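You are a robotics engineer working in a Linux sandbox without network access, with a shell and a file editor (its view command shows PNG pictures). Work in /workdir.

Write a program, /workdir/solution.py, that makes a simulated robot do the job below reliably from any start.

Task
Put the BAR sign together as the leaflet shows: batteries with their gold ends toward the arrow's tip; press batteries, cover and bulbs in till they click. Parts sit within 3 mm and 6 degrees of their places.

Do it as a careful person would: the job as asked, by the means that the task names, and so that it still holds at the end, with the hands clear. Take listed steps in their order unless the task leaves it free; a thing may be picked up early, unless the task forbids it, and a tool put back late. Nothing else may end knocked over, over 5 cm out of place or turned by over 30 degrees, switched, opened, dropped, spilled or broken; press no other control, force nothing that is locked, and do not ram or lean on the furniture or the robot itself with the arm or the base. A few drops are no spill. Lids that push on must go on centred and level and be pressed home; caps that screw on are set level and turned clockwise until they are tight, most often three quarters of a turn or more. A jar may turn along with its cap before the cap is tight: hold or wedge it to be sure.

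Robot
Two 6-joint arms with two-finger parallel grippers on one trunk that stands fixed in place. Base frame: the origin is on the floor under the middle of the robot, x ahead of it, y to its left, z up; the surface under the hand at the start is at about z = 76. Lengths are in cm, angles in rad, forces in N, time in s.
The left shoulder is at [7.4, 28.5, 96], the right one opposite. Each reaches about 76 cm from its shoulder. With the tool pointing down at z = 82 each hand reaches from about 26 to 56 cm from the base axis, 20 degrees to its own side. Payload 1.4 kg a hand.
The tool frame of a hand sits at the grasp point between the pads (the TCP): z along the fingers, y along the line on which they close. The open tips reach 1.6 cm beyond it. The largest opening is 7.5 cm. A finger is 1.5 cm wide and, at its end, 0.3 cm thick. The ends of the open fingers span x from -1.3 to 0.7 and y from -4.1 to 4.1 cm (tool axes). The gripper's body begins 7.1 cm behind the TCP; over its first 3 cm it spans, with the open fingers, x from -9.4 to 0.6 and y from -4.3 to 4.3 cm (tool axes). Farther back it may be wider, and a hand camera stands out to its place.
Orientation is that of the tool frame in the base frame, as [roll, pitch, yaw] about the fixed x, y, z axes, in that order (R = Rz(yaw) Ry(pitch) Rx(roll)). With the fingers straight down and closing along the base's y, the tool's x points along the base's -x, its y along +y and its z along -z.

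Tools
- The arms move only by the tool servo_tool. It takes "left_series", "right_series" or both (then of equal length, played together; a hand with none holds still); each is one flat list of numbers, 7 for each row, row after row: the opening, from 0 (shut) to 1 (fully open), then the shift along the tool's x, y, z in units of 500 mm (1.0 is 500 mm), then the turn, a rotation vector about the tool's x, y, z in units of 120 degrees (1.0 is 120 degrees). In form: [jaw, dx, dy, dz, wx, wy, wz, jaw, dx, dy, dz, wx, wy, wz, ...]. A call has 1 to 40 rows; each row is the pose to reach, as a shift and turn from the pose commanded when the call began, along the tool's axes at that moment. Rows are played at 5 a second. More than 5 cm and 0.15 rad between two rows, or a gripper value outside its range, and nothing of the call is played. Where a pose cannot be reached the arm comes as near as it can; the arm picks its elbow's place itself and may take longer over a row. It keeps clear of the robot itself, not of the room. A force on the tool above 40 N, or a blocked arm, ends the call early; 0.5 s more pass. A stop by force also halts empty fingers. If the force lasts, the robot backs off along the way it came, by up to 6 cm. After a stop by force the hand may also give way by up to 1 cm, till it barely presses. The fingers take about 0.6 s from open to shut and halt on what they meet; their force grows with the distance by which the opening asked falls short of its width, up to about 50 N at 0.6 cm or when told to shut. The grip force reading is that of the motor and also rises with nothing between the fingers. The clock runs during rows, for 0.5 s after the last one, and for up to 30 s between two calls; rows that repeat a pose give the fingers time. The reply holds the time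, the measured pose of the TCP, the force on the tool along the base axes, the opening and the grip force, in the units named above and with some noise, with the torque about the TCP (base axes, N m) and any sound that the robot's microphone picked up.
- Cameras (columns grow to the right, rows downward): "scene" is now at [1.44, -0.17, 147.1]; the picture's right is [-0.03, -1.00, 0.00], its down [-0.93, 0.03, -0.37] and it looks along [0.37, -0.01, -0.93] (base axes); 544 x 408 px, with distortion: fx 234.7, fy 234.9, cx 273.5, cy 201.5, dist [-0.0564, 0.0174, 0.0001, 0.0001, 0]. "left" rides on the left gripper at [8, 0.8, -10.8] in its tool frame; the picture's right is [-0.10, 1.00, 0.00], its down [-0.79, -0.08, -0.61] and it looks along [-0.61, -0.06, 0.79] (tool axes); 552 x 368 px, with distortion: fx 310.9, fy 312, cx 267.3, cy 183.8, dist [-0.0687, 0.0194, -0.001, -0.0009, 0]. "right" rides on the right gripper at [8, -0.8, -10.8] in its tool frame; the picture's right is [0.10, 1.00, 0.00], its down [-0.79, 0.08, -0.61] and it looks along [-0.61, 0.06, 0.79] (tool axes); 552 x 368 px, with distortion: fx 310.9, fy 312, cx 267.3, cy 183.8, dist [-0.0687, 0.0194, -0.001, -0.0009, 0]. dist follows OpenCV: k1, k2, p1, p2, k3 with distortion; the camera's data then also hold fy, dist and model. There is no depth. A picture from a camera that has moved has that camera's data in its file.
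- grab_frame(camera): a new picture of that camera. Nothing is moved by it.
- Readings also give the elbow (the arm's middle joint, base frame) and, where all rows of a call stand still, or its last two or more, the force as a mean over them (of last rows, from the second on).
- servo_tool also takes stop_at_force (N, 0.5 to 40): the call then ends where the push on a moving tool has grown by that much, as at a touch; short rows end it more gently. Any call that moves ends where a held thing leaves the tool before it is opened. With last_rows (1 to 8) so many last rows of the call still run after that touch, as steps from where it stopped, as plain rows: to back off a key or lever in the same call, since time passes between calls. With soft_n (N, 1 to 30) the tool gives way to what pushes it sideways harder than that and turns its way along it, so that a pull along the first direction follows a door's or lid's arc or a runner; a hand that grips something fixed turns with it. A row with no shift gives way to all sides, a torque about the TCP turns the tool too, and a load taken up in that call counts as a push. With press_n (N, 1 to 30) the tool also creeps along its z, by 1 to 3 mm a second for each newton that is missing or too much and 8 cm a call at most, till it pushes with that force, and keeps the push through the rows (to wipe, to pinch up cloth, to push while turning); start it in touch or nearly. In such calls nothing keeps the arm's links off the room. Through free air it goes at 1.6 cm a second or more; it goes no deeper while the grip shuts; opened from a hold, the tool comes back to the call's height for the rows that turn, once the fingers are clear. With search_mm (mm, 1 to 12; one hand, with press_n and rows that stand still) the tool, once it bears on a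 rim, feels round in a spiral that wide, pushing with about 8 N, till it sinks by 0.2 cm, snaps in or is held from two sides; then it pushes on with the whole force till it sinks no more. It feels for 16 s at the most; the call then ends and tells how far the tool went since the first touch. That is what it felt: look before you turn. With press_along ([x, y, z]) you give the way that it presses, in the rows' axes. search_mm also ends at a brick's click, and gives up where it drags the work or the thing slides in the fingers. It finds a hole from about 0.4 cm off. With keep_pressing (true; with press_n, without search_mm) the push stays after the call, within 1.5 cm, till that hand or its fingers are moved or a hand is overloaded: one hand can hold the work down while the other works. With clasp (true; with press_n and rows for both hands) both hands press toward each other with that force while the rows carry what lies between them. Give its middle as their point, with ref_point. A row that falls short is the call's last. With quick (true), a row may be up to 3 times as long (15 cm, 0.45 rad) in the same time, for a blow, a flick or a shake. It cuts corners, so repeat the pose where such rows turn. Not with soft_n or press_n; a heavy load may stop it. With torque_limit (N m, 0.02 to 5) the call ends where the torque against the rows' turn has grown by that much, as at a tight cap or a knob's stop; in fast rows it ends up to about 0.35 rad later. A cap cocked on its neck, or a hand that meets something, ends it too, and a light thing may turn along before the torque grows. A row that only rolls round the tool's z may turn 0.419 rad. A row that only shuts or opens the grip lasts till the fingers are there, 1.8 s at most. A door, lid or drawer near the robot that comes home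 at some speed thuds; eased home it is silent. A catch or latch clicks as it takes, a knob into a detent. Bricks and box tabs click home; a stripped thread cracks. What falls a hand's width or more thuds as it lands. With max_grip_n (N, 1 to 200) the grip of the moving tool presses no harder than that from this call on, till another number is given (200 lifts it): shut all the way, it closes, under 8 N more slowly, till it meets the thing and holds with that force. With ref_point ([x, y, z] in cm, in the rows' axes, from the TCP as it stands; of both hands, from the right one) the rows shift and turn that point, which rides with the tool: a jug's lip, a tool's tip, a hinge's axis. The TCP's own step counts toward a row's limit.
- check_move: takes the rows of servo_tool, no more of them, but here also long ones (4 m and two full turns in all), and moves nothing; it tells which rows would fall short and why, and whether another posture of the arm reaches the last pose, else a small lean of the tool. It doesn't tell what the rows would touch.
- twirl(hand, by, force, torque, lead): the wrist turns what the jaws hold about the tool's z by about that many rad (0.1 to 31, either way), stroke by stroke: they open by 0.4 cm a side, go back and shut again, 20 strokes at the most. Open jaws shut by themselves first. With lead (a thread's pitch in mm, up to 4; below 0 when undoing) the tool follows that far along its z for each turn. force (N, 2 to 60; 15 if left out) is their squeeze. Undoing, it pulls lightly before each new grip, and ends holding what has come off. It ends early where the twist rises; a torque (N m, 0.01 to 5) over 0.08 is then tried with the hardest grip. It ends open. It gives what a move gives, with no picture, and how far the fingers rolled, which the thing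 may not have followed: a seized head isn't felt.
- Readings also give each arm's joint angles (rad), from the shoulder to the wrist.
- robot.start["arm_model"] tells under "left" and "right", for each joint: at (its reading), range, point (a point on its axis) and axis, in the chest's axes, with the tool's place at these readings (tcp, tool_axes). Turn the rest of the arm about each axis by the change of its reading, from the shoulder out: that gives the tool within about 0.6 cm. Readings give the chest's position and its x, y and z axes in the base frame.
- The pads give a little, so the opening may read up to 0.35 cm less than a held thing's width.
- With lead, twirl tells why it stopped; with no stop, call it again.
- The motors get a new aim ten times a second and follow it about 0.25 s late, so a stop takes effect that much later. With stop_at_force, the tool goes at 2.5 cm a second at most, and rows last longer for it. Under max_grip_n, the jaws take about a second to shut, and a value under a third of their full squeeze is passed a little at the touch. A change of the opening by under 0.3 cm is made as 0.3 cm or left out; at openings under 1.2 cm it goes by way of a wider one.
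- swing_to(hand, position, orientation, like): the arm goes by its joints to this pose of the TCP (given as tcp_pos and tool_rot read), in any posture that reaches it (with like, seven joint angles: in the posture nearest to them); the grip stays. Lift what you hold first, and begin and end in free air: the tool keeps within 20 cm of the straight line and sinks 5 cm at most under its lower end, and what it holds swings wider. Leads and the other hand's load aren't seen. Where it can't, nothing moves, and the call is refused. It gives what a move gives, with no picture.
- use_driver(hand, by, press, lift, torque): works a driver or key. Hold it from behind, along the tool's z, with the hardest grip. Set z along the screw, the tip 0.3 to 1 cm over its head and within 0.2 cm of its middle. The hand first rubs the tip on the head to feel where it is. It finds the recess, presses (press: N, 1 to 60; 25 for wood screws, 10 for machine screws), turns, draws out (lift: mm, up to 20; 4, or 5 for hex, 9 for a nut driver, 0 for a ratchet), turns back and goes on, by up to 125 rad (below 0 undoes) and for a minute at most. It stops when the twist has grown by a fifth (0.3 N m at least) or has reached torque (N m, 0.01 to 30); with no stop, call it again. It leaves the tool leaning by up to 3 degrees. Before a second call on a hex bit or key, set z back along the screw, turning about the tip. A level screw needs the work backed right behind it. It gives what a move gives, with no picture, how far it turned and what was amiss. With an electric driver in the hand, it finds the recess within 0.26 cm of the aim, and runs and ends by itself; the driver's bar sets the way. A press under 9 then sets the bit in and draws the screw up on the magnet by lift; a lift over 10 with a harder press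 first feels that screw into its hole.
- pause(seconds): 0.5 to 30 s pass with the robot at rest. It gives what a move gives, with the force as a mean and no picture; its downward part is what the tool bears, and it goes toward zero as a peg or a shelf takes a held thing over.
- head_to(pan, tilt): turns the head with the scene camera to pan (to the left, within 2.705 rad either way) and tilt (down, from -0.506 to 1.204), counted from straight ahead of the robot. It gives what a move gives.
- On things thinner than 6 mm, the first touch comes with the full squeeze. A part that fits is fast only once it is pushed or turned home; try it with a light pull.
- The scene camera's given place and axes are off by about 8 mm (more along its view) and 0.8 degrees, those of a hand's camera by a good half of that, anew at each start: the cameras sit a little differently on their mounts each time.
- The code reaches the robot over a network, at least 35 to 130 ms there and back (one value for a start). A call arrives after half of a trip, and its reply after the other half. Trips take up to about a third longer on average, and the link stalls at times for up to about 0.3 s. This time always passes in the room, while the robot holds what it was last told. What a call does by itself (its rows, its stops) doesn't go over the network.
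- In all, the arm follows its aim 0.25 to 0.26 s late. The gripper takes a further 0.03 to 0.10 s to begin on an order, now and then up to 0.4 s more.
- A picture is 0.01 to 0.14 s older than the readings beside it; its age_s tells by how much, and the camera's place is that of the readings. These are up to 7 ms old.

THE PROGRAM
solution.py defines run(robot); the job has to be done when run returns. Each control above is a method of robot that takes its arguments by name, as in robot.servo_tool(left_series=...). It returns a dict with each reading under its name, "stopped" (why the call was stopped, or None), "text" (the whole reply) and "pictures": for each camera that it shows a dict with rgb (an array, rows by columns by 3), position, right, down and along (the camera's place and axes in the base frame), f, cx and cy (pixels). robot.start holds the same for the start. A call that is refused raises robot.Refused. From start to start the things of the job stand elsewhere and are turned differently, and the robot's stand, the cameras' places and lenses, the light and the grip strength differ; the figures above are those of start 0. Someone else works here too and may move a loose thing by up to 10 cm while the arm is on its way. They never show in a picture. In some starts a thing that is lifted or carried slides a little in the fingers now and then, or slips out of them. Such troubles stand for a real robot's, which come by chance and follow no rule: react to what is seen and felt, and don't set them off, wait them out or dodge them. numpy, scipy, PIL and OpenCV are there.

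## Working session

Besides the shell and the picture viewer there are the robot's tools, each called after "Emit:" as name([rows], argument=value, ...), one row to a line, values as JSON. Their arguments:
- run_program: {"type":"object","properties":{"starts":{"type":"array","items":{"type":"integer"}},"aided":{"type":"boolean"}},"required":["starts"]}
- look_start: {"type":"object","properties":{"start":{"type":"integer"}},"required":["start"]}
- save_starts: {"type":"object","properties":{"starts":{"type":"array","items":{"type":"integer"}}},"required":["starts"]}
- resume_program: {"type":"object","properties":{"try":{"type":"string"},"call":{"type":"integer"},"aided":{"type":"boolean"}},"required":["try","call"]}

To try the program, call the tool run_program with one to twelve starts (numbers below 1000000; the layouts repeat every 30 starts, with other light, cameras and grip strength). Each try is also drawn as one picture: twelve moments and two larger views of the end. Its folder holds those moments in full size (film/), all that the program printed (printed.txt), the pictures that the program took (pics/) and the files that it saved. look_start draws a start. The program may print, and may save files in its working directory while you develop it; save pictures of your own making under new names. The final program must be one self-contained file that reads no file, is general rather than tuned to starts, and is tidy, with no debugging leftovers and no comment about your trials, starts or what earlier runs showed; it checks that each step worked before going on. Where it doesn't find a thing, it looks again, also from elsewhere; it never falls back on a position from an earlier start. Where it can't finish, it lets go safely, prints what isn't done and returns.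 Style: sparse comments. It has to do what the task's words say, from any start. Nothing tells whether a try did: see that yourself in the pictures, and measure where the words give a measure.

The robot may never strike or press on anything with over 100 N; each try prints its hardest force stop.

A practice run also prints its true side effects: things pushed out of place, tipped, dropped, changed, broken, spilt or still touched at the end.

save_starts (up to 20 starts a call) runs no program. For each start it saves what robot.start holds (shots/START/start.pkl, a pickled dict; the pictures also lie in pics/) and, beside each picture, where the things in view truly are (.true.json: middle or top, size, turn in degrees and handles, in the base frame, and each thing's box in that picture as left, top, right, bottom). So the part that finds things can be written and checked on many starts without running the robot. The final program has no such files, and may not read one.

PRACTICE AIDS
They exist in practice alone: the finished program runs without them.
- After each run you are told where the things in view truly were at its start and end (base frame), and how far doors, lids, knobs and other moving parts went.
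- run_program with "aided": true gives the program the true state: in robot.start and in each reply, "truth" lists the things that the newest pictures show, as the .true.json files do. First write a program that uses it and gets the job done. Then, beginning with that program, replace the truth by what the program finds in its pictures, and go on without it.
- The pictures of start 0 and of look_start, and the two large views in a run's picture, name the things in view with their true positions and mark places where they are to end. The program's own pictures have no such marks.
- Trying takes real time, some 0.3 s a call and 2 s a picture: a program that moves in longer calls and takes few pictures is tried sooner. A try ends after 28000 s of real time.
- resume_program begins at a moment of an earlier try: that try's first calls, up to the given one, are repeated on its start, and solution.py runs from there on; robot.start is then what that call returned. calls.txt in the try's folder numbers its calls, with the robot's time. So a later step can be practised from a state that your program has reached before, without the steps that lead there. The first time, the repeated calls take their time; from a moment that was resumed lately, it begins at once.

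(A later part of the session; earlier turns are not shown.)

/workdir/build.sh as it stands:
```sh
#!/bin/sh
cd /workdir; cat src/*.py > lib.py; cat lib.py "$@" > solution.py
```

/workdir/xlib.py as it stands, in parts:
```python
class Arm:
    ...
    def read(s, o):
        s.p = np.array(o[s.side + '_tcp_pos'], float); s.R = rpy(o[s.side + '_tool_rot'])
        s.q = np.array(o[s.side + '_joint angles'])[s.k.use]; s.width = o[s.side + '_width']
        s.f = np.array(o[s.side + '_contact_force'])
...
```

```bash
cd /workdir; cat sumry.py | head -30; python3 sumry.py 048 | cut -c1-260; for d in runs/048_*; do echo $d snaps $(grep -c snap $d/out.txt) thud $(grep -ci "thud" $d/out.txt) "$(tail -1 $d/out.txt)"; done; tail -3 runs/048_start63/printed.txt
```

```text
import sys,re,glob
for d in sorted(glob.glob(f'/workdir/runs/{sys.argv[1]}*')):
    L=open(d+'/out.txt').read().split('\n'); out=[]; cur=None
    for l in L:
        m=re.match(r'(\d+) ADVANCE (.*?) \[.* t (\d+) real (\d+)',l)
        if m:
            n=m[2].replace('tile ','').replace(' bulb','')[:3]; out.append(f' {m[1]}:{n}'); last=m
        elif 'pressed False' in l: out.append('p')
        elif 'pressed True' in l: out.append('P')
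        elif '  obs' in l: out.append('.')
        elif 'set down' in l: out.append('_')
        elif 'TURN' in l: out.append('<turn>')
        elif 'FREE' in l: out.append('<free>')
        elif 'seated' in l: out.append('S' if 'True' in l else 's')
        elif l.startswith('Trying again'): out.append('['+l[14:].replace('the ','')[:-1]+']')
        elif 'arm was blocked' in l or 'force' in l.lower() and 'reset' in l: out.append('!')
        elif l.startswith(('Giving','Not done','The sign','While','Traceback')): out.append(' || '+l[:90])
    print(d.split('/')[-1],f't{last[3]} real{last[4]}:',''.join(out))
048_start63 t936 real1664:  30:bat[battery is not where it was] 41:bat....P 65:bat....P 92:cov_ 116:cov.......P 149:B_ 164:B...S 183:A_ 198:A...S 217:R_ 232:R...S 251:whi_ 268:whi....P 291:whi_ 308:whi...P 329:whi_ 346:whi......P 375:yel....P 401:yel_ 418:yel.
048_start67 t1025 real1788:  31:bat...P 56:bat...P 79:cov<free>_ 101:cov_ 115:cov......P 142:B_ 159:B...S 178:A_ 193:A.......S 222:R_ 237:R...S 256:whi_ 274:whi.....P 299:whi...P 322:whi_ 338:whi[white bulb is not where it was] 344:whi...P 382:yel...P 405:yel_
048_start70 t955 real1663:  31:bat[battery is not where it was] 40:bat...P 62:bat...P 85:cov 95:cov<free>_ 112:cov_ 126:cov...P 147:B_ 162:B...S 181:A_ 196:A...S 215:R_ 230:R...S 249:whi_ 266:whi...P 287:whi_ 304:whi...P 325:whi_ 342:whi...P 363:yel_ 378:yel..
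048_start71 t876 real1564:  30:bat....P 57:bat...P 78:cov_ 100:cov...P 121:B_ 136:B...S 155:A_ 170:A...S 189:R_ 204:R....S 225:whi_ 243:whi......P 272:whi_ 289:whi...P 310:whi_ 327:whi...P 348:yel...P 373:yel_ 390:yel....P 413:yel...P 436:yel...P 458:yel_ 474:
048_start72 t965 real1673:  31:bat...P 56:bat...P 79:cov_ 97:cov...P 118:B_ 137:B....S 158:A_ 173:A...S 192:R_ 207:R....S 228:whi_ 245:whi[white bulb is not where it was] 251:whi_ 269:whi...P 290:whi_ 307:whi...P 328:whi_ 345:whi...P 366:yel....P 393:yel_ 411:
048_start73 t962 real1727:  30:bat...P 55:bat...P 78:cov_ 97:cov...P 118:B_ 135:B...S 154:A_ 169:A...S 188:R_ 205:R...S 224:whi_ 242:whi[a finger met something] 249:whi_ 266:whi.....P 293:whi...P 316:whi_ 332:whi....P 355:yel...P 380:yel_ 397:yel[yellow bulb i
048_start74 t890 real1631:  31:bat_ 50:bat.....P 73:bat_ 88:bat...P 111:cov<free>_ 131:cov_ 145:cov...P 166:B_ 185:B...S 204:A_ 219:A...S 238:R...S 257:whi_ 271:whi...P 293:whi...P 316:whi_ 332:whi...P 353:yel...P 376:yel_ 392:yel.....P 417:yel...P 440:yel...P
048_start76 t885 real1583:  30:bat...P 54:bat...P 75:cov_ 95:cov...P 116:B_ 134:B...S 153:A_ 168:A...S 187:R_ 202:R...S 221:whi_ 238:whi...P 259:whi_ 276:whi...P 297:whi_ 314:whi...P 335:yel...P 359:yel_ 376:yel_ 390:yel...P 411:yel...P 436:yel...P 460:yel_ 47
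048_start77 t803 real1498:  30:bat...P 55:bat...P 76:cov_ 96:cov...P 117:B_ 134:B...S 153:A_ 168:A...S 188:R_ 203:R...S 222:whi_ 239:whi....P 262:whi....P 287:whi_ 303:whi...P 324:yel...P 348:yel_ 365:yel...P 386:yel...P 409:yel...P 431:yel_ 447:yel...P || The
048_start79 t945 real1712:  30:bat...P 55:bat...P 77:cov_ 102:cov[cover is not where it was] 107:cov...P 129:B_ 150:B...S 169:A_ 184:A...S 203:R_ 218:R...S 237:whi_ 254:whi...P 275:whi_ 292:whi...P 313:whi_ 330:whi...P 351:yel...P 377:yel_ 394:yel...P 415:yel.
048_start91 t937 real1712:  30:bat...P 55:bat...P 76:cov 82:cov<free>_ 96:cov_ 110:cov....P 135:B_ 154:B...S 173:A_ 188:A...S 207:R_ 222:R...S 241:whi_ 258:whi...P 279:whi_ 296:whi...P 317:whi_ 334:whi...P 355:yel.......P 389:yel_ 406:yel...P 427:yel...P 450:y
048_start94 t898 real1603:  30:bat[battery is not where it was] 37:bat...P 58:bat...P 82:cov<free>_ 102:cov[a finger met something] 109:cov[a finger met something] 120:cov_ 138:cov...P 159:B_ 176:B...S 195:A_ 212:A...S 232:R_ 247:R...S 266:whi_ 284:whi.....P 3
runs/048_start63 snaps 11 thud 0 The sign is assembled.
runs/048_start67 snaps 11 thud 0 The sign is assembled.
runs/048_start70 snaps 11 thud 0 The sign is assembled.
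runs/048_start71 snaps 11 thud 0 The sign is assembled.
runs/048_start72 snaps 11 thud 0 The sign is assembled.
runs/048_start73 snaps 11 thud 0 The sign is assembled.
runs/048_start74 snaps 11 thud 0 The sign is assembled.
runs/048_start76 snaps 11 thud 0 The sign is assembled.
runs/048_start77 snaps 11 thud 0 The sign is assembled.
runs/048_start79 snaps 11 thud 0 The sign is assembled.
runs/048_start91 snaps 11 thud 0 The sign is assembled.
runs/048_start94 snaps 11 thud 0 The sign is assembled.
```

```bash
cd /workdir && ./build.sh && sed -n 1,125p solution.py && awk 'length>130' solution.py | wc -l && awk '{ if (length>m) m=length } END {print m}' solution.py && grep -n "#" solution.py | grep -v "^[0-9]*:# ---\|# --------" 
```

```text
"""Assembles the BAR sign: batteries, cover, letter tiles, white bulbs, yellow bulbs.

Lengths are in cm. Poses are 4x4 matrices; a small motion is a rotation vector followed by a shift.
"""
import itertools

import cv2
import numpy as np
from scipy.spatial.transform import Rotation

X, Y, Z = np.eye(3)
DOWN = np.diag([-1.0, 1.0, -1.0])
DEG = np.pi / 180


class Trouble(Exception):
    """A step did not work."""


# A picture that leaves nothing to fit upsets the arithmetic; that is met like any other failed step.
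SETBACKS = (Trouble, ValueError, cv2.error)


# ---------------------------------------------------------------- geometry

def rot(w):
    return cv2.Rodrigues(np.asarray(w, float))[0]


def rotvec(R):
    return Rotation.from_matrix(R).as_rotvec()


def pose(p=(0, 0, 0), R=np.eye(3)):
    T = np.eye(4)
    T[:3, :3], T[:3, 3] = R, p
    return T


def level(p, yaw=0.0):
    return pose(p, rot(Z * yaw))


def motion(d):
    return pose(d[3:], rot(d[:3]))


def between(A, B):
    D = inv(A) @ B
    return np.r_[rotvec(D[:3, :3]), D[:3, 3]]


def inv(T):
    return np.linalg.inv(T)


def apply(T, P):
    return np.asarray(P, float) @ T[:3, :3].T + T[:3, 3]


def shifted(T, d):
    return pose(d) @ T


def norm(v):
    return np.linalg.norm(v, axis=-1)


def unit(v):
    return v / np.maximum(norm(v), 1e-9)[..., None]


def heading(v):
    return np.arctan2(v[1], v[0])


def slant(T):
    return np.arccos(np.clip(T[2, 2], -1, 1))


def flat(T, height):
    return level((T[0, 3], T[1, 3], height), heading(T[:3, 0]))


def corners(half):
    return np.array(list(itertools.product((-1, 1), repeat=3))) * half


def block(low, high):
    """A box, as (pose, half sizes)."""
    return pose(np.add(low, high) / 2), np.subtract(high, low) / 2


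def carried(T, boxes):
    return [(T @ B, half) for B, half in boxes]


def clearance(P, boxes, most=6.0):
    """Signed distance from each point to the nearest box, capped at most."""
    Q = P.reshape(-1, 3)
    best = np.full(len(Q), most)
    for B, half in boxes:
        near = np.arange(len(Q))
        for k, extent in list(enumerate(np.abs(B[:3, :3]) @ half + most))[::-1]:
            near = near[np.abs(Q[near, k] - B[k, 3]) < extent]
        d = np.abs((Q[near] - B[:3, 3]) @ B[:3, :3]) - half
        best[near] = np.minimum(best[near], norm(np.maximum(d, 0)) + np.minimum(d.max(-1), 0))
    return best.reshape(P.shape[:-1])


def hidden(eye, P, boxes, own=False):
    """Which points lie behind a box, or a ball (a box of one size). A model's own boxes hide nothing close to them."""
    out = np.zeros(len(P), bool)
    for B, half in boxes:
        e, Q = (eye - B[:3, 3]) @ B[:3, :3], (P - B[:3, 3]) @ B[:3, :3]
        ray = Q - e + 1e-9
        if np.isscalar(half):
            out |= (norm(np.cross(e, unit(ray))) < half + 0.1) & (norm(ray) > norm(e)) & (ray @ e < 0)
            continue
        a, b = (-half - 0.1 - e) / ray, (half + 0.1 - e) / ray
        enter, leave, gap = np.minimum(a, b).max(1), np.maximum(a, b).min(1), (np.abs(Q) - half).max(1)
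        out |= (enter < leave) & (enter < 1) & (leave > 0) & (gap > 0.12 if own else np.abs(gap) > 0.1)
    return out


0
130
20:# A picture that leaves nothing to fit upsets the arithmetic; that is met like any other failed step.
128:# Ranges of log(red/green), log(blue/green) and of the brightest channel. Glossy black also mirrors its surroundings.
144:# Channel weights whose sum rises outward across each kind of edge on the sign.
283:# An edge is (kind, points, tangents, outward directions).
501:# The sign's frame: x toward the arrow's tip, y toward the letters' tops, z up from the board.
878:# Learnt for each arm: six joint offsets, the sag of three joints, the base's shift, the first joint's play.
960:        margin[:, 2] *= np.abs(margin[:, 2])  # a nearly straight elbow leaves little reach to spare
1138:# Views for learning an arm's errors: the thing, a place in its frame, and the hand's azimuth, least tilt and roll.
1722:        if not righting:  # on edge, a slab's shaded face misleads the camera
```

```bash
cd /workdir && wc solution.py && md5sum solution.py && python3 -c "import ast;ast.parse(open('solution.py').read())" && grep -n "truth\|open(\|import " solution.py | head -30
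```

```text
 1940 12791 97252 solution.py
c3eab4ffad125473c56f45ba09a14a4a  solution.py
5:import itertools
7:import cv2
8:import numpy as np
9:from scipy.spatial.transform import Rotation
```

Emit:
run_program(starts=[20,21,22,23,24,25,26,27,28,29])

```text
start 20: the program ran to its end; ended at 904 s after 489 calls; force stops 0; side effects: none; picture: runs/049_start20/film.png
truly, at the start (base frame, cm): cream letter tile middle [62.5, -31.1, 78.2], turned 7.0 degrees; yellow letter tile middle [70.3, -27.4, 78.2], turned 166.0 degrees; teal letter tile middle [65.3, -18.3, 78.2], turned -104.0 degrees; yellow globe bulb middle [48.9, -21.5, 79.9], turned -90.0 degrees; yellow globe bulb middle [54.7, -21.5, 79.9], turned -90.0 degrees; white globe bulb middle [48.9, -33.5, 79.9], turned -90.0 degrees; white globe bulb middle [54.7, -33.5, 79.9], turned -90.0 degrees; yellow globe bulb middle [54.7, -27.5, 79.9], turned -90.0 degrees; yellow globe bulb middle [54.7, -39.5, 79.9], turned -90.0 degrees; white globe bulb middle [48.9, -39.5, 79.9], turned -90.0 degrees; yellow globe bulb middle [48.9, -27.5, 79.9], turned -90.0 degrees; battery middle [48.7, 17.0, 77.9], turned -90.0 degrees; battery middle [40.0, 24.8, 76.7], turned -19.0 degrees; battery cover middle [74.1, -40.3, 78.2], turned 73.0 degrees; blunt pencil middle [47.5, -65.1, 76.4], turned -91.0 degrees; blunt pencil middle [49.7, -65.1, 76.4], turned -90.0 degrees
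truly, at the end (base frame, cm): cream letter tile middle [60.9, 20.9, 80.0], turned -89.0 degrees; yellow letter tile middle [60.9, 15.5, 80.0], turned -90.0 degrees; teal letter tile middle [61.0, 10.1, 80.0], turned -90.0 degrees; yellow globe bulb middle [67.0, 5.5, 81.2], turned -58.0 degrees; yellow globe bulb middle [61.0, 0.1, 81.2], turned -45.0 degrees; white globe bulb middle [65.9, 15.1, 81.2], turned 3.0 degrees; white globe bulb middle [55.9, 15.1, 81.2], turned -28.0 degrees; yellow globe bulb middle [55.0, 5.4, 81.2], turned -59.0 degrees; yellow globe bulb middle [55.9, 23.6, 81.2], turned 2.0 degrees; white globe bulb middle [61.0, 4.9, 81.2], turned -88.0 degrees; yellow globe bulb middle [65.9, 23.6, 81.2], turned -13.0 degrees; battery cover middle [60.9, 28.4, 80.1], turned 90.0 degrees; teal t-shirt middle [34.1, 68.9, 79.1], its own corners (two of the hem, then the upper outer ends) [[30.9, 67.8, 76.9], [33.5, 67.2, 76.1], [39.9, 60.3, 76.1], [31.4, 78.9, 76.2]], the middle of its top edge [38.4, 70.6, 76.2], 21% lying open; blunt pencil middle [47.5, -65.1, 76.4], turned -91.0 degrees; blunt pencil middle [49.7, -65.1, 76.4], turned -90.0 degrees; folded booklet middle [56.0, 58.0, 76.1], turned 5.0 degrees
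truly, parts that move: coin tube rack slides from 0 (shut) to 40 (open) mm: -0 at the start, -0 to -0 on the way, -0 at the end; coin sorter crank turns from 0 (shut) to 360 (open) degrees: -0 at the start, -0 to -0 on the way, -0 at the end
The sign is assembled.

start 21: the program ran to its end; ended at 977 s after 524 calls; force stops 0; side effects: none; picture: runs/049_start21/film.png
truly, at the start (base frame, cm): cream letter tile middle [61.8, -18.2, 78.2], turned 177.0 degrees; yellow letter tile middle [62.1, -25.8, 78.2], turned -3.0 degrees; teal letter tile middle [61.7, -35.0, 78.2], turned -90.0 degrees; yellow globe bulb middle [48.9, -16.5, 79.9], turned -90.0 degrees; yellow globe bulb middle [54.7, -16.5, 79.9], turned -90.0 degrees; white globe bulb middle [48.9, -28.5, 79.9], turned -90.0 degrees; white globe bulb middle [54.7, -28.5, 79.9], turned -90.0 degrees; yellow globe bulb middle [54.7, -22.5, 79.9], turned -90.0 degrees; yellow globe bulb middle [54.7, -34.5, 79.9], turned -90.0 degrees; white globe bulb middle [48.9, -34.5, 79.9], turned -90.0 degrees; yellow globe bulb middle [48.9, -22.5, 79.9], turned -90.0 degrees; battery middle [43.8, 21.3, 77.4], turned 178.0 degrees; battery middle [37.8, 37.6, 76.7], turned -109.0 degrees; battery cover middle [70.6, -34.7, 78.2], turned -119.0 degrees; blunt pencil middle [47.5, -60.1, 76.4], turned -91.0 degrees; blunt pencil middle [49.7, -60.1, 76.4], turned -90.0 degrees
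truly, at the end (base frame, cm): cream letter tile middle [60.9, 25.9, 80.0], turned -90.0 degrees; yellow letter tile middle [60.9, 20.5, 80.0], turned -90.0 degrees; teal letter tile middle [60.9, 15.2, 80.0], turned -90.0 degrees; yellow globe bulb middle [67.0, 10.6, 81.2], turned -44.0 degrees; yellow globe bulb middle [61.0, 5.2, 81.2], turned -60.0 degrees; white globe bulb middle [65.9, 20.2, 81.2], turned -3.0 degrees; white globe bulb middle [55.9, 20.2, 81.2], turned -45.0 degrees; yellow globe bulb middle [55.0, 10.5, 81.2], turned -45.0 degrees; yellow globe bulb middle [55.9, 28.7, 81.2], turned 1.0 degrees; white globe bulb middle [61.0, 10.0, 81.2], turned 2.0 degrees; yellow globe bulb middle [65.9, 28.7, 81.2], turned -177.0 degrees; battery cover middle [60.9, 33.5, 80.1], turned -90.0 degrees; teal t-shirt middle [34.1, 73.9, 79.1], its own corners (two of the hem, then the upper outer ends) [[30.9, 72.8, 76.9], [33.5, 72.2, 76.1], [39.9, 65.3, 76.1], [31.4, 83.9, 76.2]], the middle of its top edge [38.4, 75.6, 76.2], 21% lying open; blunt pencil middle [47.5, -60.1, 76.4], turned -91.0 degrees; blunt pencil middle [49.7, -60.1, 76.4], turned -90.0 degrees; top right desk drawer middle [35.5, -52.0, 59.5], slid to 0.0 (shut 0.0, open 29.7)
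truly, parts that move: coin tube rack slides from 0 (shut) to 40 (open) mm: -0 at the start, -0 to -0 on the way, -0 at the end; coin sorter crank turns from 0 (shut) to 360 (open) degrees: -0 at the start, -0 to -0 on the way, -0 at the end; top right desk drawer slides from 0 (shut) to 297 (open) mm: 0 at the start, 0 to 0 on the way, 0 at the end
The sign is assembled.

start 22: the program ran to its end; ended at 936 s after 507 calls; force stops 0; side effects: none; picture: runs/049_start22/film.png
truly, at the start (base frame, cm): cream letter tile middle [61.7, -37.0, 78.2], turned -90.0 degrees; yellow letter tile middle [65.8, -25.4, 78.2], turned -92.0 degrees; teal letter tile middle [60.3, -43.7, 78.2], turned -17.0 degrees; yellow globe bulb middle [48.9, -26.5, 79.9], turned -90.0 degrees; yellow globe bulb middle [54.7, -26.5, 79.9], turned -90.0 degrees; white globe bulb middle [48.9, -38.5, 79.9], turned -90.0 degrees; white globe bulb middle [54.7, -38.5, 79.9], turned -90.0 degrees; yellow globe bulb middle [54.7, -32.5, 79.9], turned -90.0 degrees; yellow globe bulb middle [54.7, -44.5, 79.9], turned -90.0 degrees; white globe bulb middle [48.9, -44.5, 79.9], turned -90.0 degrees; yellow globe bulb middle [48.9, -32.5, 79.9], turned -90.0 degrees; battery middle [38.6, 2.3, 76.7], turned -64.0 degrees; battery middle [38.9, 28.3, 76.7], turned 57.0 degrees; battery cover middle [69.5, -39.0, 78.2], turned -94.0 degrees; arrow sign middle [61.0, 9.9, 78.8], turned -90.0 degrees; blunt pencil middle [47.5, -70.1, 76.4], turned -91.0 degrees
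truly, at the end (base frame, cm): cream letter tile middle [60.9, 15.9, 80.0], turned -90.0 degrees; yellow letter tile middle [60.9, 10.5, 80.0], turned -90.0 degrees; teal letter tile middle [60.9, 5.1, 80.0], turned -90.0 degrees; yellow globe bulb middle [66.9, 0.5, 81.2], turned -15.0 degrees; yellow globe bulb middle [60.9, -4.9, 81.2], turned -75.0 degrees; white globe bulb middle [65.8, 10.1, 81.2], turned 0.0 degrees; white globe bulb middle [55.8, 10.0, 81.2], turned -46.0 degrees; yellow globe bulb middle [54.9, 0.4, 81.2], turned -75.0 degrees; yellow globe bulb middle [55.8, 18.5, 81.2], turned -16.0 degrees; white globe bulb middle [60.9, -0.1, 81.2], turned -30.0 degrees; yellow globe bulb middle [65.8, 18.6, 81.2], turned -59.0 degrees; battery cover middle [60.8, 23.4, 80.1], turned 90.0 degrees; teal t-shirt middle [34.1, 63.9, 79.1], its own corners (two of the hem, then the upper outer ends) [[30.9, 62.8, 76.9], [33.5, 62.1, 76.1], [39.9, 55.3, 76.1], [31.4, 73.9, 76.2]], the middle of its top edge [38.5, 65.6, 76.2], 21% lying open; blunt pencil middle [47.5, -70.1, 76.4], turned -91.0 degrees; blunt pencil middle [49.7, -70.1, 76.4], turned -90.0 degrees; folded booklet middle [56.0, 53.0, 76.1], turned 5.0 degrees
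truly, parts that move: coin tube rack slides from 0 (shut) to 40 (open) mm: -0 at the start, -0 to -0 on the way, -0 at the end; coin sorter crank turns from 0 (shut) to 360 (open) degrees: -0 at the start, -0 to -0 on the way, -0 at the end; top left desk drawer slides from 0 (shut) to 297 (open) mm: 0 at the start, 0 to 0 on the way, 0 at the end; top right desk drawer slides from 0 (shut) to 297 (open) mm: 0 at the start, 0 to 0 on the way, 0 at the end
Trying again: the yellow bulb is not where it was.
The sign is assembled.

start 23: the program ran to its end; ended at 897 s after 489 calls; force stops 0; side effects: none; picture: runs/049_start23/film.png
truly, at the start (base frame, cm): cream letter tile middle [61.7, -37.0, 78.2], turned -90.0 degrees; yellow letter tile middle [68.9, -24.6, 78.2], turned -22.0 degrees; teal letter tile middle [60.7, -29.7, 78.2], turned -147.0 degrees; yellow globe bulb middle [48.9, -26.5, 79.9], turned -90.0 degrees; yellow globe bulb middle [54.7, -26.5, 79.9], turned -90.0 degrees; white globe bulb middle [48.9, -38.5, 79.9], turned -90.0 degrees; white globe bulb middle [54.7, -38.5, 79.9], turned -90.0 degrees; yellow globe bulb middle [54.7, -32.5, 79.9], turned -90.0 degrees; yellow globe bulb middle [54.7, -44.5, 79.9], turned -90.0 degrees; white globe bulb middle [48.9, -44.5, 79.9], turned -90.0 degrees; yellow globe bulb middle [48.9, -32.5, 79.9], turned -90.0 degrees; battery middle [42.9, 12.4, 76.7], turned -44.0 degrees; battery middle [39.7, 24.5, 76.7], turned -10.0 degrees; battery cover middle [69.5, -45.2, 78.2], turned -110.0 degrees; blunt pencil middle [47.5, -70.1, 76.4], turned -91.0 degrees; arrow sign middle [61.0, 9.9, 78.8], turned -90.0 degrees
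truly, at the end (base frame, cm): cream letter tile middle [60.9, 15.9, 80.0], turned -90.0 degrees; yellow letter tile middle [60.9, 10.5, 80.0], turned -90.0 degrees; teal letter tile middle [60.9, 5.1, 80.0], turned -90.0 degrees; yellow globe bulb middle [66.9, 0.5, 81.2], turned -15.0 degrees; yellow globe bulb middle [60.9, -4.9, 81.2], turned -60.0 degrees; white globe bulb middle [60.9, -0.1, 81.2], turned -75.0 degrees; white globe bulb middle [65.9, 10.1, 81.2], turned -12.0 degrees; yellow globe bulb middle [54.9, 0.5, 81.2], turned -59.0 degrees; yellow globe bulb middle [55.9, 18.6, 81.2], turned -29.0 degrees; white globe bulb middle [55.9, 10.1, 81.2], turned -30.0 degrees; yellow globe bulb middle [65.9, 18.6, 81.2], turned -28.0 degrees; battery cover middle [61.0, 23.4, 80.1], turned 90.0 degrees; teal t-shirt middle [34.1, 63.9, 79.1], its own corners (two of the hem, then the upper outer ends) [[30.9, 62.8, 76.9], [33.5, 62.1, 76.1], [39.9, 55.3, 76.1], [31.4, 73.9, 76.2]], the middle of its top edge [38.5, 65.6, 76.2], 21% lying open; blunt pencil middle [47.5, -70.1, 76.4], turned -91.0 degrees; folded booklet middle [56.0, 53.0, 76.1], turned 5.0 degrees; blunt pencil middle [49.7, -70.1, 76.4], turned -90.0 degrees
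truly, parts that move: coin tube rack slides from 0 (shut) to 40 (open) mm: -0 at the start, -0 to -0 on the way, -0 at the end; coin sorter crank turns from 0 (shut) to 360 (open) degrees: -0 at the start, -0 to -0 on the way, -0 at the end; top right desk drawer slides from 0 (shut) to 297 (open) mm: 0 at the start, 0 to 0 on the way, 0 at the end
Trying again: the battery is not where it was.
The sign is assembled.

start 24: the program ran to its end; ended at 1051 s after 562 calls; force stops 0; side effects: none; picture: runs/049_start24/film.png
truly, at the start (base frame, cm): cream letter tile middle [63.8, -23.5, 78.2], turned -84.0 degrees; yellow letter tile middle [71.6, -19.1, 78.2], turned -55.0 degrees; teal letter tile middle [61.7, -40.0, 78.2], turned -90.0 degrees; yellow globe bulb middle [48.9, -21.5, 79.9], turned -90.0 degrees; yellow globe bulb middle [54.7, -21.5, 79.9], turned -90.0 degrees; white globe bulb middle [48.9, -33.5, 79.9], turned -90.0 degrees; white globe bulb middle [54.7, -33.5, 79.9], turned -90.0 degrees; yellow globe bulb middle [54.7, -27.5, 79.9], turned -90.0 degrees; yellow globe bulb middle [54.7, -39.5, 79.9], turned -90.0 degrees; white globe bulb middle [48.9, -39.5, 79.9], turned -90.0 degrees; yellow globe bulb middle [48.9, -27.5, 79.9], turned -90.0 degrees; battery middle [43.7, 14.3, 77.4], turned -179.0 degrees; battery middle [39.3, 26.7, 76.7], turned 13.0 degrees; battery cover middle [71.8, -38.6, 78.2], turned -174.0 degrees; blunt pencil middle [47.5, -65.1, 76.4], turned -91.0 degrees; blunt pencil middle [49.7, -65.1, 76.4], turned -90.0 degrees
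truly, at the end (base frame, cm): cream letter tile middle [61.0, 20.9, 80.0], turned -90.0 degrees; yellow letter tile middle [60.9, 15.5, 80.0], turned -90.0 degrees; teal letter tile middle [61.0, 10.1, 80.0], turned -90.0 degrees; yellow globe bulb middle [67.0, 5.5, 81.2], turned -61.0 degrees; yellow globe bulb middle [61.0, 0.1, 81.2], turned -73.0 degrees; white globe bulb middle [66.0, 15.1, 81.2], turned -178.0 degrees; white globe bulb middle [56.0, 15.1, 81.2], turned -29.0 degrees; yellow globe bulb middle [55.0, 5.5, 81.2], turned -44.0 degrees; yellow globe bulb middle [56.0, 23.6, 81.2], turned 17.0 degrees; white globe bulb middle [61.0, 4.9, 81.2], turned -14.0 degrees; yellow globe bulb middle [66.0, 23.6, 81.2], turned 167.0 degrees; battery cover middle [61.0, 28.4, 80.1], turned -90.0 degrees; teal t-shirt middle [34.1, 68.9, 79.1], its own corners (two of the hem, then the upper outer ends) [[30.9, 67.8, 76.9], [33.5, 67.1, 76.1], [39.9, 60.3, 76.1], [31.4, 78.9, 76.2]], the middle of its top edge [38.5, 70.6, 76.2], 21% lying open; blunt pencil middle [47.5, -65.1, 76.4], turned -91.0 degrees; folded booklet middle [56.0, 58.0, 76.1], turned 5.0 degrees; blunt pencil middle [49.7, -65.1, 76.4], turned -90.0 degrees
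truly, parts that move: coin tube rack slides from 0 (shut) to 40 (open) mm: -0 at the start, -0 to -0 on the way, -0 at the end; coin sorter crank turns from 0 (shut) to 360 (open) degrees: -0 at the start, -0 to -0 on the way, -0 at the end
Trying again: the tile B is not where it was.
Trying again: a pose is out of reach.
The sign is assembled.

start 25: the program ran to its end; ended at 698 s after 396 calls; force stops 0; side effects: none; picture: runs/049_start25/film.png
truly, at the start (base frame, cm): cream letter tile middle [56.7, -32.0, 78.2], turned -90.0 degrees; yellow letter tile middle [60.2, -23.6, 78.2], turned -172.0 degrees; teal letter tile middle [56.7, -40.0, 78.2], turned -90.0 degrees; yellow globe bulb middle [43.9, -21.5, 79.9], turned -90.0 degrees; yellow globe bulb middle [49.7, -21.5, 79.9], turned -90.0 degrees; white globe bulb middle [43.9, -33.5, 79.9], turned -90.0 degrees; white globe bulb middle [49.7, -33.5, 79.9], turned -90.0 degrees; yellow globe bulb middle [49.7, -27.5, 79.9], turned -90.0 degrees; yellow globe bulb middle [49.7, -39.5, 79.9], turned -90.0 degrees; white globe bulb middle [43.9, -39.5, 79.9], turned -90.0 degrees; yellow globe bulb middle [43.9, -27.5, 79.9], turned -90.0 degrees; battery middle [36.8, 14.1, 76.7], turned -28.0 degrees; battery middle [35.7, 22.3, 76.7], turned 137.0 degrees; battery cover middle [64.1, -36.6, 78.2], turned -97.0 degrees; blunt pencil middle [42.5, -65.1, 76.4], turned -91.0 degrees; blunt pencil middle [44.7, -65.1, 76.4], turned -90.0 degrees
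truly, at the end (base frame, cm): cream letter tile middle [33.0, 9.3, 79.8], turned -106.0 degrees; yellow letter tile middle [31.7, 4.8, 79.9], turned -106.0 degrees; teal letter tile middle [26.4, 0.5, 79.7], turned -92.0 degrees; yellow globe bulb middle [43.9, -21.5, 79.9], turned -90.0 degrees; yellow globe bulb middle [49.7, -21.5, 79.9], turned -90.0 degrees; white globe bulb middle [36.1, 2.3, 80.9], turned -165.0 degrees; white globe bulb middle [26.6, 5.1, 80.5], turned -162.0 degrees; yellow globe bulb middle [49.7, -27.5, 79.9], turned -90.0 degrees; yellow globe bulb middle [49.7, -39.5, 79.9], turned -90.0 degrees; white globe bulb middle [28.5, -6.1, 80.3], turned -121.0 degrees; yellow globe bulb middle [43.9, -27.5, 79.9], turned -90.0 degrees; battery cover middle [35.1, 16.5, 80.1], turned -106.0 degrees; teal t-shirt middle [29.1, 68.9, 79.1], its own corners (two of the hem, then the upper outer ends) [[25.9, 67.8, 76.9], [28.5, 67.1, 76.1], [34.9, 60.3, 76.1], [26.4, 78.9, 76.2]], the middle of its top edge [33.5, 70.6, 76.2], 21% lying open; blunt pencil middle [42.5, -65.1, 76.4], turned -91.0 degrees; blunt pencil middle [44.7, -65.1, 76.4], turned -90.0 degrees; folded booklet middle [51.0, 58.0, 76.1], turned 5.0 degrees
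truly, parts that move: coin tube rack slides from 0 (shut) to 40 (open) mm: -0 at the start, -0 to -0 on the way, -0 at the end; coin sorter crank turns from 0 (shut) to 360 (open) degrees: -0 at the start, -0 to -0 on the way, -0 at the end
Trying again: the cover is not where it was.
Trying again: a pose is out of reach.
Trying again: a pose is out of reach.
Trying again: the left arm was stopped.
Trying again: the sign is not in sight.
Trying again: the sign is not in sight.
Trying again: the sign is not in sight.
Trying again: the sign is not in sight.
Trying again: the sign is not in sight.
Trying again: the sign is not in sight.
Trying again: the sign is not in sight.
Trying again: the sign is not in sight.
Trying again: the sign is not in sight.
Trying again: the sign is not in sight.
Trying again: the sign is not in sight.
Trying again: the sign is not in sight.
Trying again: the sign is not in sight.
Trying again: the sign is not in sight.
Giving up: the white bulb is not in its place.
Not done: white bulb, yellow bulb, yellow bulb, yellow bulb, yellow bulb, yellow bulb

start 26: the program ran to its end; ended at 974 s after 546 calls; force stops 0; side effects: none; picture: runs/049_start26/film.png
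truly, at the start (base frame, cm): cream letter tile middle [60.4, -24.4, 78.2], turned -98.0 degrees; yellow letter tile middle [68.4, -17.8, 78.2], turned -176.0 degrees; teal letter tile middle [63.4, -34.1, 78.2], turned 116.0 degrees; yellow globe bulb middle [48.9, -16.5, 79.9], turned -90.0 degrees; yellow globe bulb middle [54.7, -16.5, 79.9], turned -90.0 degrees; white globe bulb middle [48.9, -28.5, 79.9], turned -90.0 degrees; white globe bulb middle [54.7, -28.5, 79.9], turned -90.0 degrees; yellow globe bulb middle [54.7, -22.5, 79.9], turned -90.0 degrees; yellow globe bulb middle [54.7, -34.5, 79.9], turned -90.0 degrees; white globe bulb middle [48.9, -34.5, 79.9], turned -90.0 degrees; yellow globe bulb middle [48.9, -22.5, 79.9], turned -90.0 degrees; battery middle [42.3, 22.4, 76.7], turned -40.0 degrees; battery middle [38.3, 45.0, 76.7], turned 33.0 degrees; battery cover middle [74.2, -33.6, 78.2], turned 118.0 degrees; blunt pencil middle [47.5, -60.1, 76.4], turned -91.0 degrees; blunt pencil middle [49.7, -60.1, 76.4], turned -90.0 degrees
truly, at the end (base frame, cm): cream letter tile middle [60.9, 26.0, 80.0], turned -90.0 degrees; yellow letter tile middle [60.9, 20.6, 80.0], turned -90.0 degrees; teal letter tile middle [60.9, 15.2, 80.0], turned -90.0 degrees; yellow globe bulb middle [66.9, 10.6, 81.2], turned -59.0 degrees; yellow globe bulb middle [60.9, 5.2, 81.2], turned -74.0 degrees; white globe bulb middle [65.9, 20.2, 81.2], turned -27.0 degrees; white globe bulb middle [55.9, 20.2, 81.2], turned -58.0 degrees; yellow globe bulb middle [54.9, 10.6, 81.2], turned -74.0 degrees; yellow globe bulb middle [55.9, 28.7, 81.2], turned 1.0 degrees; white globe bulb middle [60.9, 10.0, 81.2], turned -14.0 degrees; yellow globe bulb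 middle [65.9, 28.7, 81.2], turned 2.0 degrees; battery cover middle [60.9, 33.5, 80.1], turned 90.0 degrees; teal t-shirt middle [34.1, 73.9, 79.1], its own corners (two of the hem, then the upper outer ends) [[30.9, 72.8, 76.9], [33.5, 72.1, 76.1], [39.9, 65.3, 76.1], [31.4, 83.9, 76.2]], the middle of its top edge [38.5, 75.6, 76.2], 21% lying open; blunt pencil middle [47.5, -60.1, 76.4], turned -91.0 degrees; blunt pencil middle [49.7, -60.1, 76.4], turned -90.0 degrees; top right desk drawer middle [35.5, -52.0, 59.5], slid to 0.0 (shut 0.0, open 29.7)
truly, parts that move: coin tube rack slides from 0 (shut) to 40 (open) mm: -0 at the start, -0 to -0 on the way, -0 at the end; coin sorter crank turns from 0 (shut) to 360 (open) degrees: -0 at the start, -0 to -0 on the way, -0 at the end; top right desk drawer slides from 0 (shut) to 297 (open) mm: 0 at the start, 0 to 0 on the way, 0 at the end
Trying again: a pose is out of reach.
The sign is assembled.

start 27: the program ran to its end; ended at 907 s after 477 calls; force stops 0; side effects: none; picture: runs/049_start27/film.png
truly, at the start (base frame, cm): cream letter tile middle [67.8, -38.4, 78.2], turned 135.0 degrees; yellow letter tile middle [54.9, -24.9, 78.2], turned 8.0 degrees; teal letter tile middle [62.2, -18.6, 78.2], turned 1.0 degrees; yellow globe bulb middle [43.9, -21.5, 79.9], turned -90.0 degrees; yellow globe bulb middle [49.7, -21.5, 79.9], turned -90.0 degrees; white globe bulb middle [43.9, -33.5, 79.9], turned -90.0 degrees; white globe bulb middle [49.7, -33.5, 79.9], turned -90.0 degrees; yellow globe bulb middle [49.7, -27.5, 79.9], turned -90.0 degrees; yellow globe bulb middle [49.7, -39.5, 79.9], turned -90.0 degrees; white globe bulb middle [43.9, -39.5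, 79.9], turned -90.0 degrees; yellow globe bulb middle [43.9, -27.5, 79.9], turned -90.0 degrees; battery middle [37.3, 20.4, 76.7], turned 58.0 degrees; battery middle [33.4, 22.7, 76.7], turned 124.0 degrees; battery cover middle [59.2, -42.6, 78.2], turned -104.0 degrees; green project board middle [55.5, -5.5, 77.5], turned -90.0 degrees; blunt pencil middle [42.5, -65.1, 76.4], turned -91.0 degrees
truly, at the end (base frame, cm): cream letter tile middle [55.9, 21.0, 80.0], turned -90.0 degrees; yellow letter tile middle [55.9, 15.6, 80.0], turned -90.0 degrees; teal letter tile middle [56.0, 10.2, 80.0], turned -90.0 degrees; yellow globe bulb middle [62.0, 5.6, 81.2], turned -29.0 degrees; yellow globe bulb middle [56.0, 0.2, 81.2], turned -74.0 degrees; white globe bulb middle [61.0, 15.2, 81.2], turned -165.0 degrees; white globe bulb middle [51.0, 15.2, 81.2], turned -165.0 degrees; yellow globe bulb middle [50.0, 5.6, 81.2], turned -45.0 degrees; yellow globe bulb middle [51.0, 23.7, 81.2], turned 0.0 degrees; white globe bulb middle [56.0, 5.0, 81.2], turned 1.0 degrees; yellow globe bulb middle [61.0, 23.7, 81.2], turned -29.0 degrees; battery cover middle [56.0, 28.5, 80.1], turned -90.0 degrees; teal t-shirt middle [29.1, 68.9, 79.1], its own corners (two of the hem, then the upper outer ends) [[25.9, 67.8, 76.9], [28.5, 67.1, 76.1], [34.9, 60.3, 76.1], [26.4, 78.9, 76.2]], the middle of its top edge [33.5, 70.6, 76.2], 21% lying open; blunt pencil middle [42.5, -65.1, 76.4], turned -91.0 degrees; blunt pencil middle [44.7, -65.1, 76.4], turned -90.0 degrees; folded booklet middle [51.0, 58.0, 76.1], turned 5.0 degrees
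truly, parts that move: coin tube rack slides from 0 (shut) to 40 (open) mm: -0 at the start, -0 to -0 on the way, -0 at the end; coin sorter crank turns from 0 (shut) to 360 (open) degrees: -0 at the start, -0 to -0 on the way, -0 at the end
Trying again: the tile A is not where it was.
The sign is assembled.

start 28: the program ran to its end; ended at 265 s after 125 calls; force stops 0; side effects: none; picture: runs/049_start28/film.png
truly, at the start (base frame, cm): cream letter tile middle [57.1, -35.5, 78.2], turned 17.0 degrees; yellow letter tile middle [66.8, -18.1, 78.2], turned 70.0 degrees; teal letter tile middle [56.2, -20.8, 78.2], turned -8.0 degrees; yellow globe bulb middle [43.9, -21.5, 79.9], turned -90.0 degrees; yellow globe bulb middle [49.7, -21.5, 79.9], turned -90.0 degrees; white globe bulb middle [43.9, -33.5, 79.9], turned -90.0 degrees; white globe bulb middle [49.7, -33.5, 79.9], turned -90.0 degrees; yellow globe bulb middle [49.7, -27.5, 79.9], turned -90.0 degrees; yellow globe bulb middle [49.7, -39.5, 79.9], turned -90.0 degrees; white globe bulb middle [43.9, -39.5, 79.9], turned -90.0 degrees; yellow globe bulb middle [43.9, -27.5, 79.9], turned -90.0 degrees; battery middle [39.1, 17.0, 76.7], turned 88.0 degrees; battery middle [38.4, 31.9, 76.7], turned 115.0 degrees; battery cover middle [69.6, -41.1, 78.2], turned -136.0 degrees; blunt pencil middle [42.5, -65.1, 76.4], turned -91.0 degrees; blunt pencil middle [44.7, -65.1, 76.4], turned -90.0 degrees
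truly, at the end (base frame, cm): cream letter tile middle [57.1, -35.5, 78.2], turned 17.0 degrees; yellow letter tile middle [66.8, -18.1, 78.2], turned 70.0 degrees; teal letter tile middle [56.2, -20.8, 78.2], turned -8.0 degrees; yellow globe bulb middle [43.9, -21.5, 79.9], turned -90.0 degrees; yellow globe bulb middle [49.7, -21.5, 79.9], turned -90.0 degrees; white globe bulb middle [43.9, -33.5, 79.9], turned -90.0 degrees; white globe bulb middle [49.7, -33.5, 79.9], turned -90.0 degrees; yellow globe bulb middle [49.7, -27.5, 79.9], turned -90.0 degrees; yellow globe bulb middle [49.7, -39.5, 79.9], turned -90.0 degrees; white globe bulb middle [43.9, -39.5, 79.9], turned -90.0 degrees; yellow globe bulb middle [43.9, -27.5, 79.9], turned -90.0 degrees; battery middle [39.1, 17.0, 76.7], turned 88.0 degrees; battery middle [57.5, 28.4, 79.9], turned -89.0 degrees; battery cover middle [69.6, -41.1, 78.2], turned -136.0 degrees; teal t-shirt middle [29.1, 68.9, 79.1], its own corners (two of the hem, then the upper outer ends) [[25.9, 67.8, 76.9], [28.5, 67.1, 76.1], [34.9, 60.3, 76.1], [26.4, 78.9, 76.2]], the middle of its top edge [33.5, 70.6, 76.2], 21% lying open; blunt pencil middle [42.5, -65.1, 76.4], turned -91.0 degrees
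truly, parts that move: coin tube rack slides from 0 (shut) to 40 (open) mm: -0 at the start, -0 to -0 on the way, -0 at the end
Trying again: the battery cannot be gripped.
Trying again: the battery cannot be gripped.
Trying again: the battery cannot be gripped.
Trying again: the battery cannot be gripped.
Trying again: the battery cannot be gripped.
Trying again: the battery cannot be gripped.
Trying again: the battery cannot be gripped.
Trying again: the battery cannot be gripped.
Trying again: the battery cannot be gripped.
Trying again: the battery cannot be gripped.
Trying again: the battery cannot be gripped.
Trying again: the battery cannot be gripped.
Trying again: the battery cannot be gripped.
Trying again: the battery cannot be gripped.
Trying again: the battery cannot be gripped.
Trying again: the battery cannot be gripped.
Trying again: the battery cannot be gripped.
Trying again: the battery cannot be gripped.
Giving up: the battery is not in its place.
Not done: battery, cover, tile B, tile A, tile R, white bulb, white bulb, white bulb, yellow bulb, yellow bulb, yellow bulb, yellow bulb, yellow bulb

start 29: the program ran to its end; ended at 913 s after 495 calls; force stops 0; side effects: none; picture: runs/049_start29/film.png
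truly, at the start (base frame, cm): cream letter tile middle [64.8, -27.7, 78.2], turned -129.0 degrees; yellow letter tile middle [59.1, -18.4, 78.2], turned 163.0 degrees; teal letter tile middle [56.7, -40.0, 78.2], turned -90.0 degrees; yellow globe bulb middle [43.9, -21.5, 79.9], turned -90.0 degrees; yellow globe bulb middle [49.7, -21.5, 79.9], turned -90.0 degrees; white globe bulb middle [43.9, -33.5, 79.9], turned -90.0 degrees; white globe bulb middle [49.7, -33.5, 79.9], turned -90.0 degrees; yellow globe bulb middle [49.7, -27.5, 79.9], turned -90.0 degrees; yellow globe bulb middle [49.7, -39.5, 79.9], turned -90.0 degrees; white globe bulb middle [43.9, -39.5, 79.9], turned -90.0 degrees; yellow globe bulb middle [43.9, -27.5, 79.9], turned -90.0 degrees; battery middle [40.9, 18.3, 77.9], turned -66.0 degrees; battery middle [36.9, 24.6, 76.7], turned -23.0 degrees; battery cover middle [66.3, -37.0, 78.2], turned -90.0 degrees; arrow sign middle [56.0, 14.9, 78.8], turned -90.0 degrees; blunt pencil middle [42.5, -65.1, 76.4], turned -91.0 degrees
truly, at the end (base frame, cm): cream letter tile middle [55.9, 20.9, 80.0], turned -90.0 degrees; yellow letter tile middle [56.0, 15.4, 80.0], turned -89.0 degrees; teal letter tile middle [56.0, 10.1, 80.0], turned -90.0 degrees; yellow globe bulb middle [62.0, 5.4, 81.2], turned -28.0 degrees; yellow globe bulb middle [56.0, 0.0, 81.2], turned -74.0 degrees; white globe bulb middle [61.0, 15.0, 81.2], turned 153.0 degrees; white globe bulb middle [51.0, 15.0, 81.2], turned -45.0 degrees; yellow globe bulb middle [50.0, 5.4, 81.2], turned -45.0 degrees; yellow globe bulb middle [51.0, 23.5, 81.2], turned 176.0 degrees; white globe bulb middle [56.0, 4.8, 81.2], turned 1.0 degrees; yellow globe bulb middle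 [61.0, 23.5, 81.2], turned -166.0 degrees; battery cover middle [56.0, 28.3, 80.1], turned 90.0 degrees; teal t-shirt middle [29.1, 68.9, 79.1], its own corners (two of the hem, then the upper outer ends) [[25.9, 67.8, 76.9], [28.5, 67.1, 76.1], [34.9, 60.3, 76.1], [26.4, 78.9, 76.2]], the middle of its top edge [33.5, 70.6, 76.2], 21% lying open; blunt pencil middle [42.5, -65.1, 76.4], turned -91.0 degrees; blunt pencil middle [44.7, -65.1, 76.4], turned -90.0 degrees; folded booklet middle [51.0, 58.0, 76.1], turned 5.0 degrees
truly, parts that move: coin tube rack slides from 0 (shut) to 40 (open) mm: -0 at the start, -0 to -0 on the way, -0 at the end; coin sorter crank turns from 0 (shut) to 360 (open) degrees: -0 at the start, -0 to -0 on the way, -0 at the end
The sign is assembled.
```

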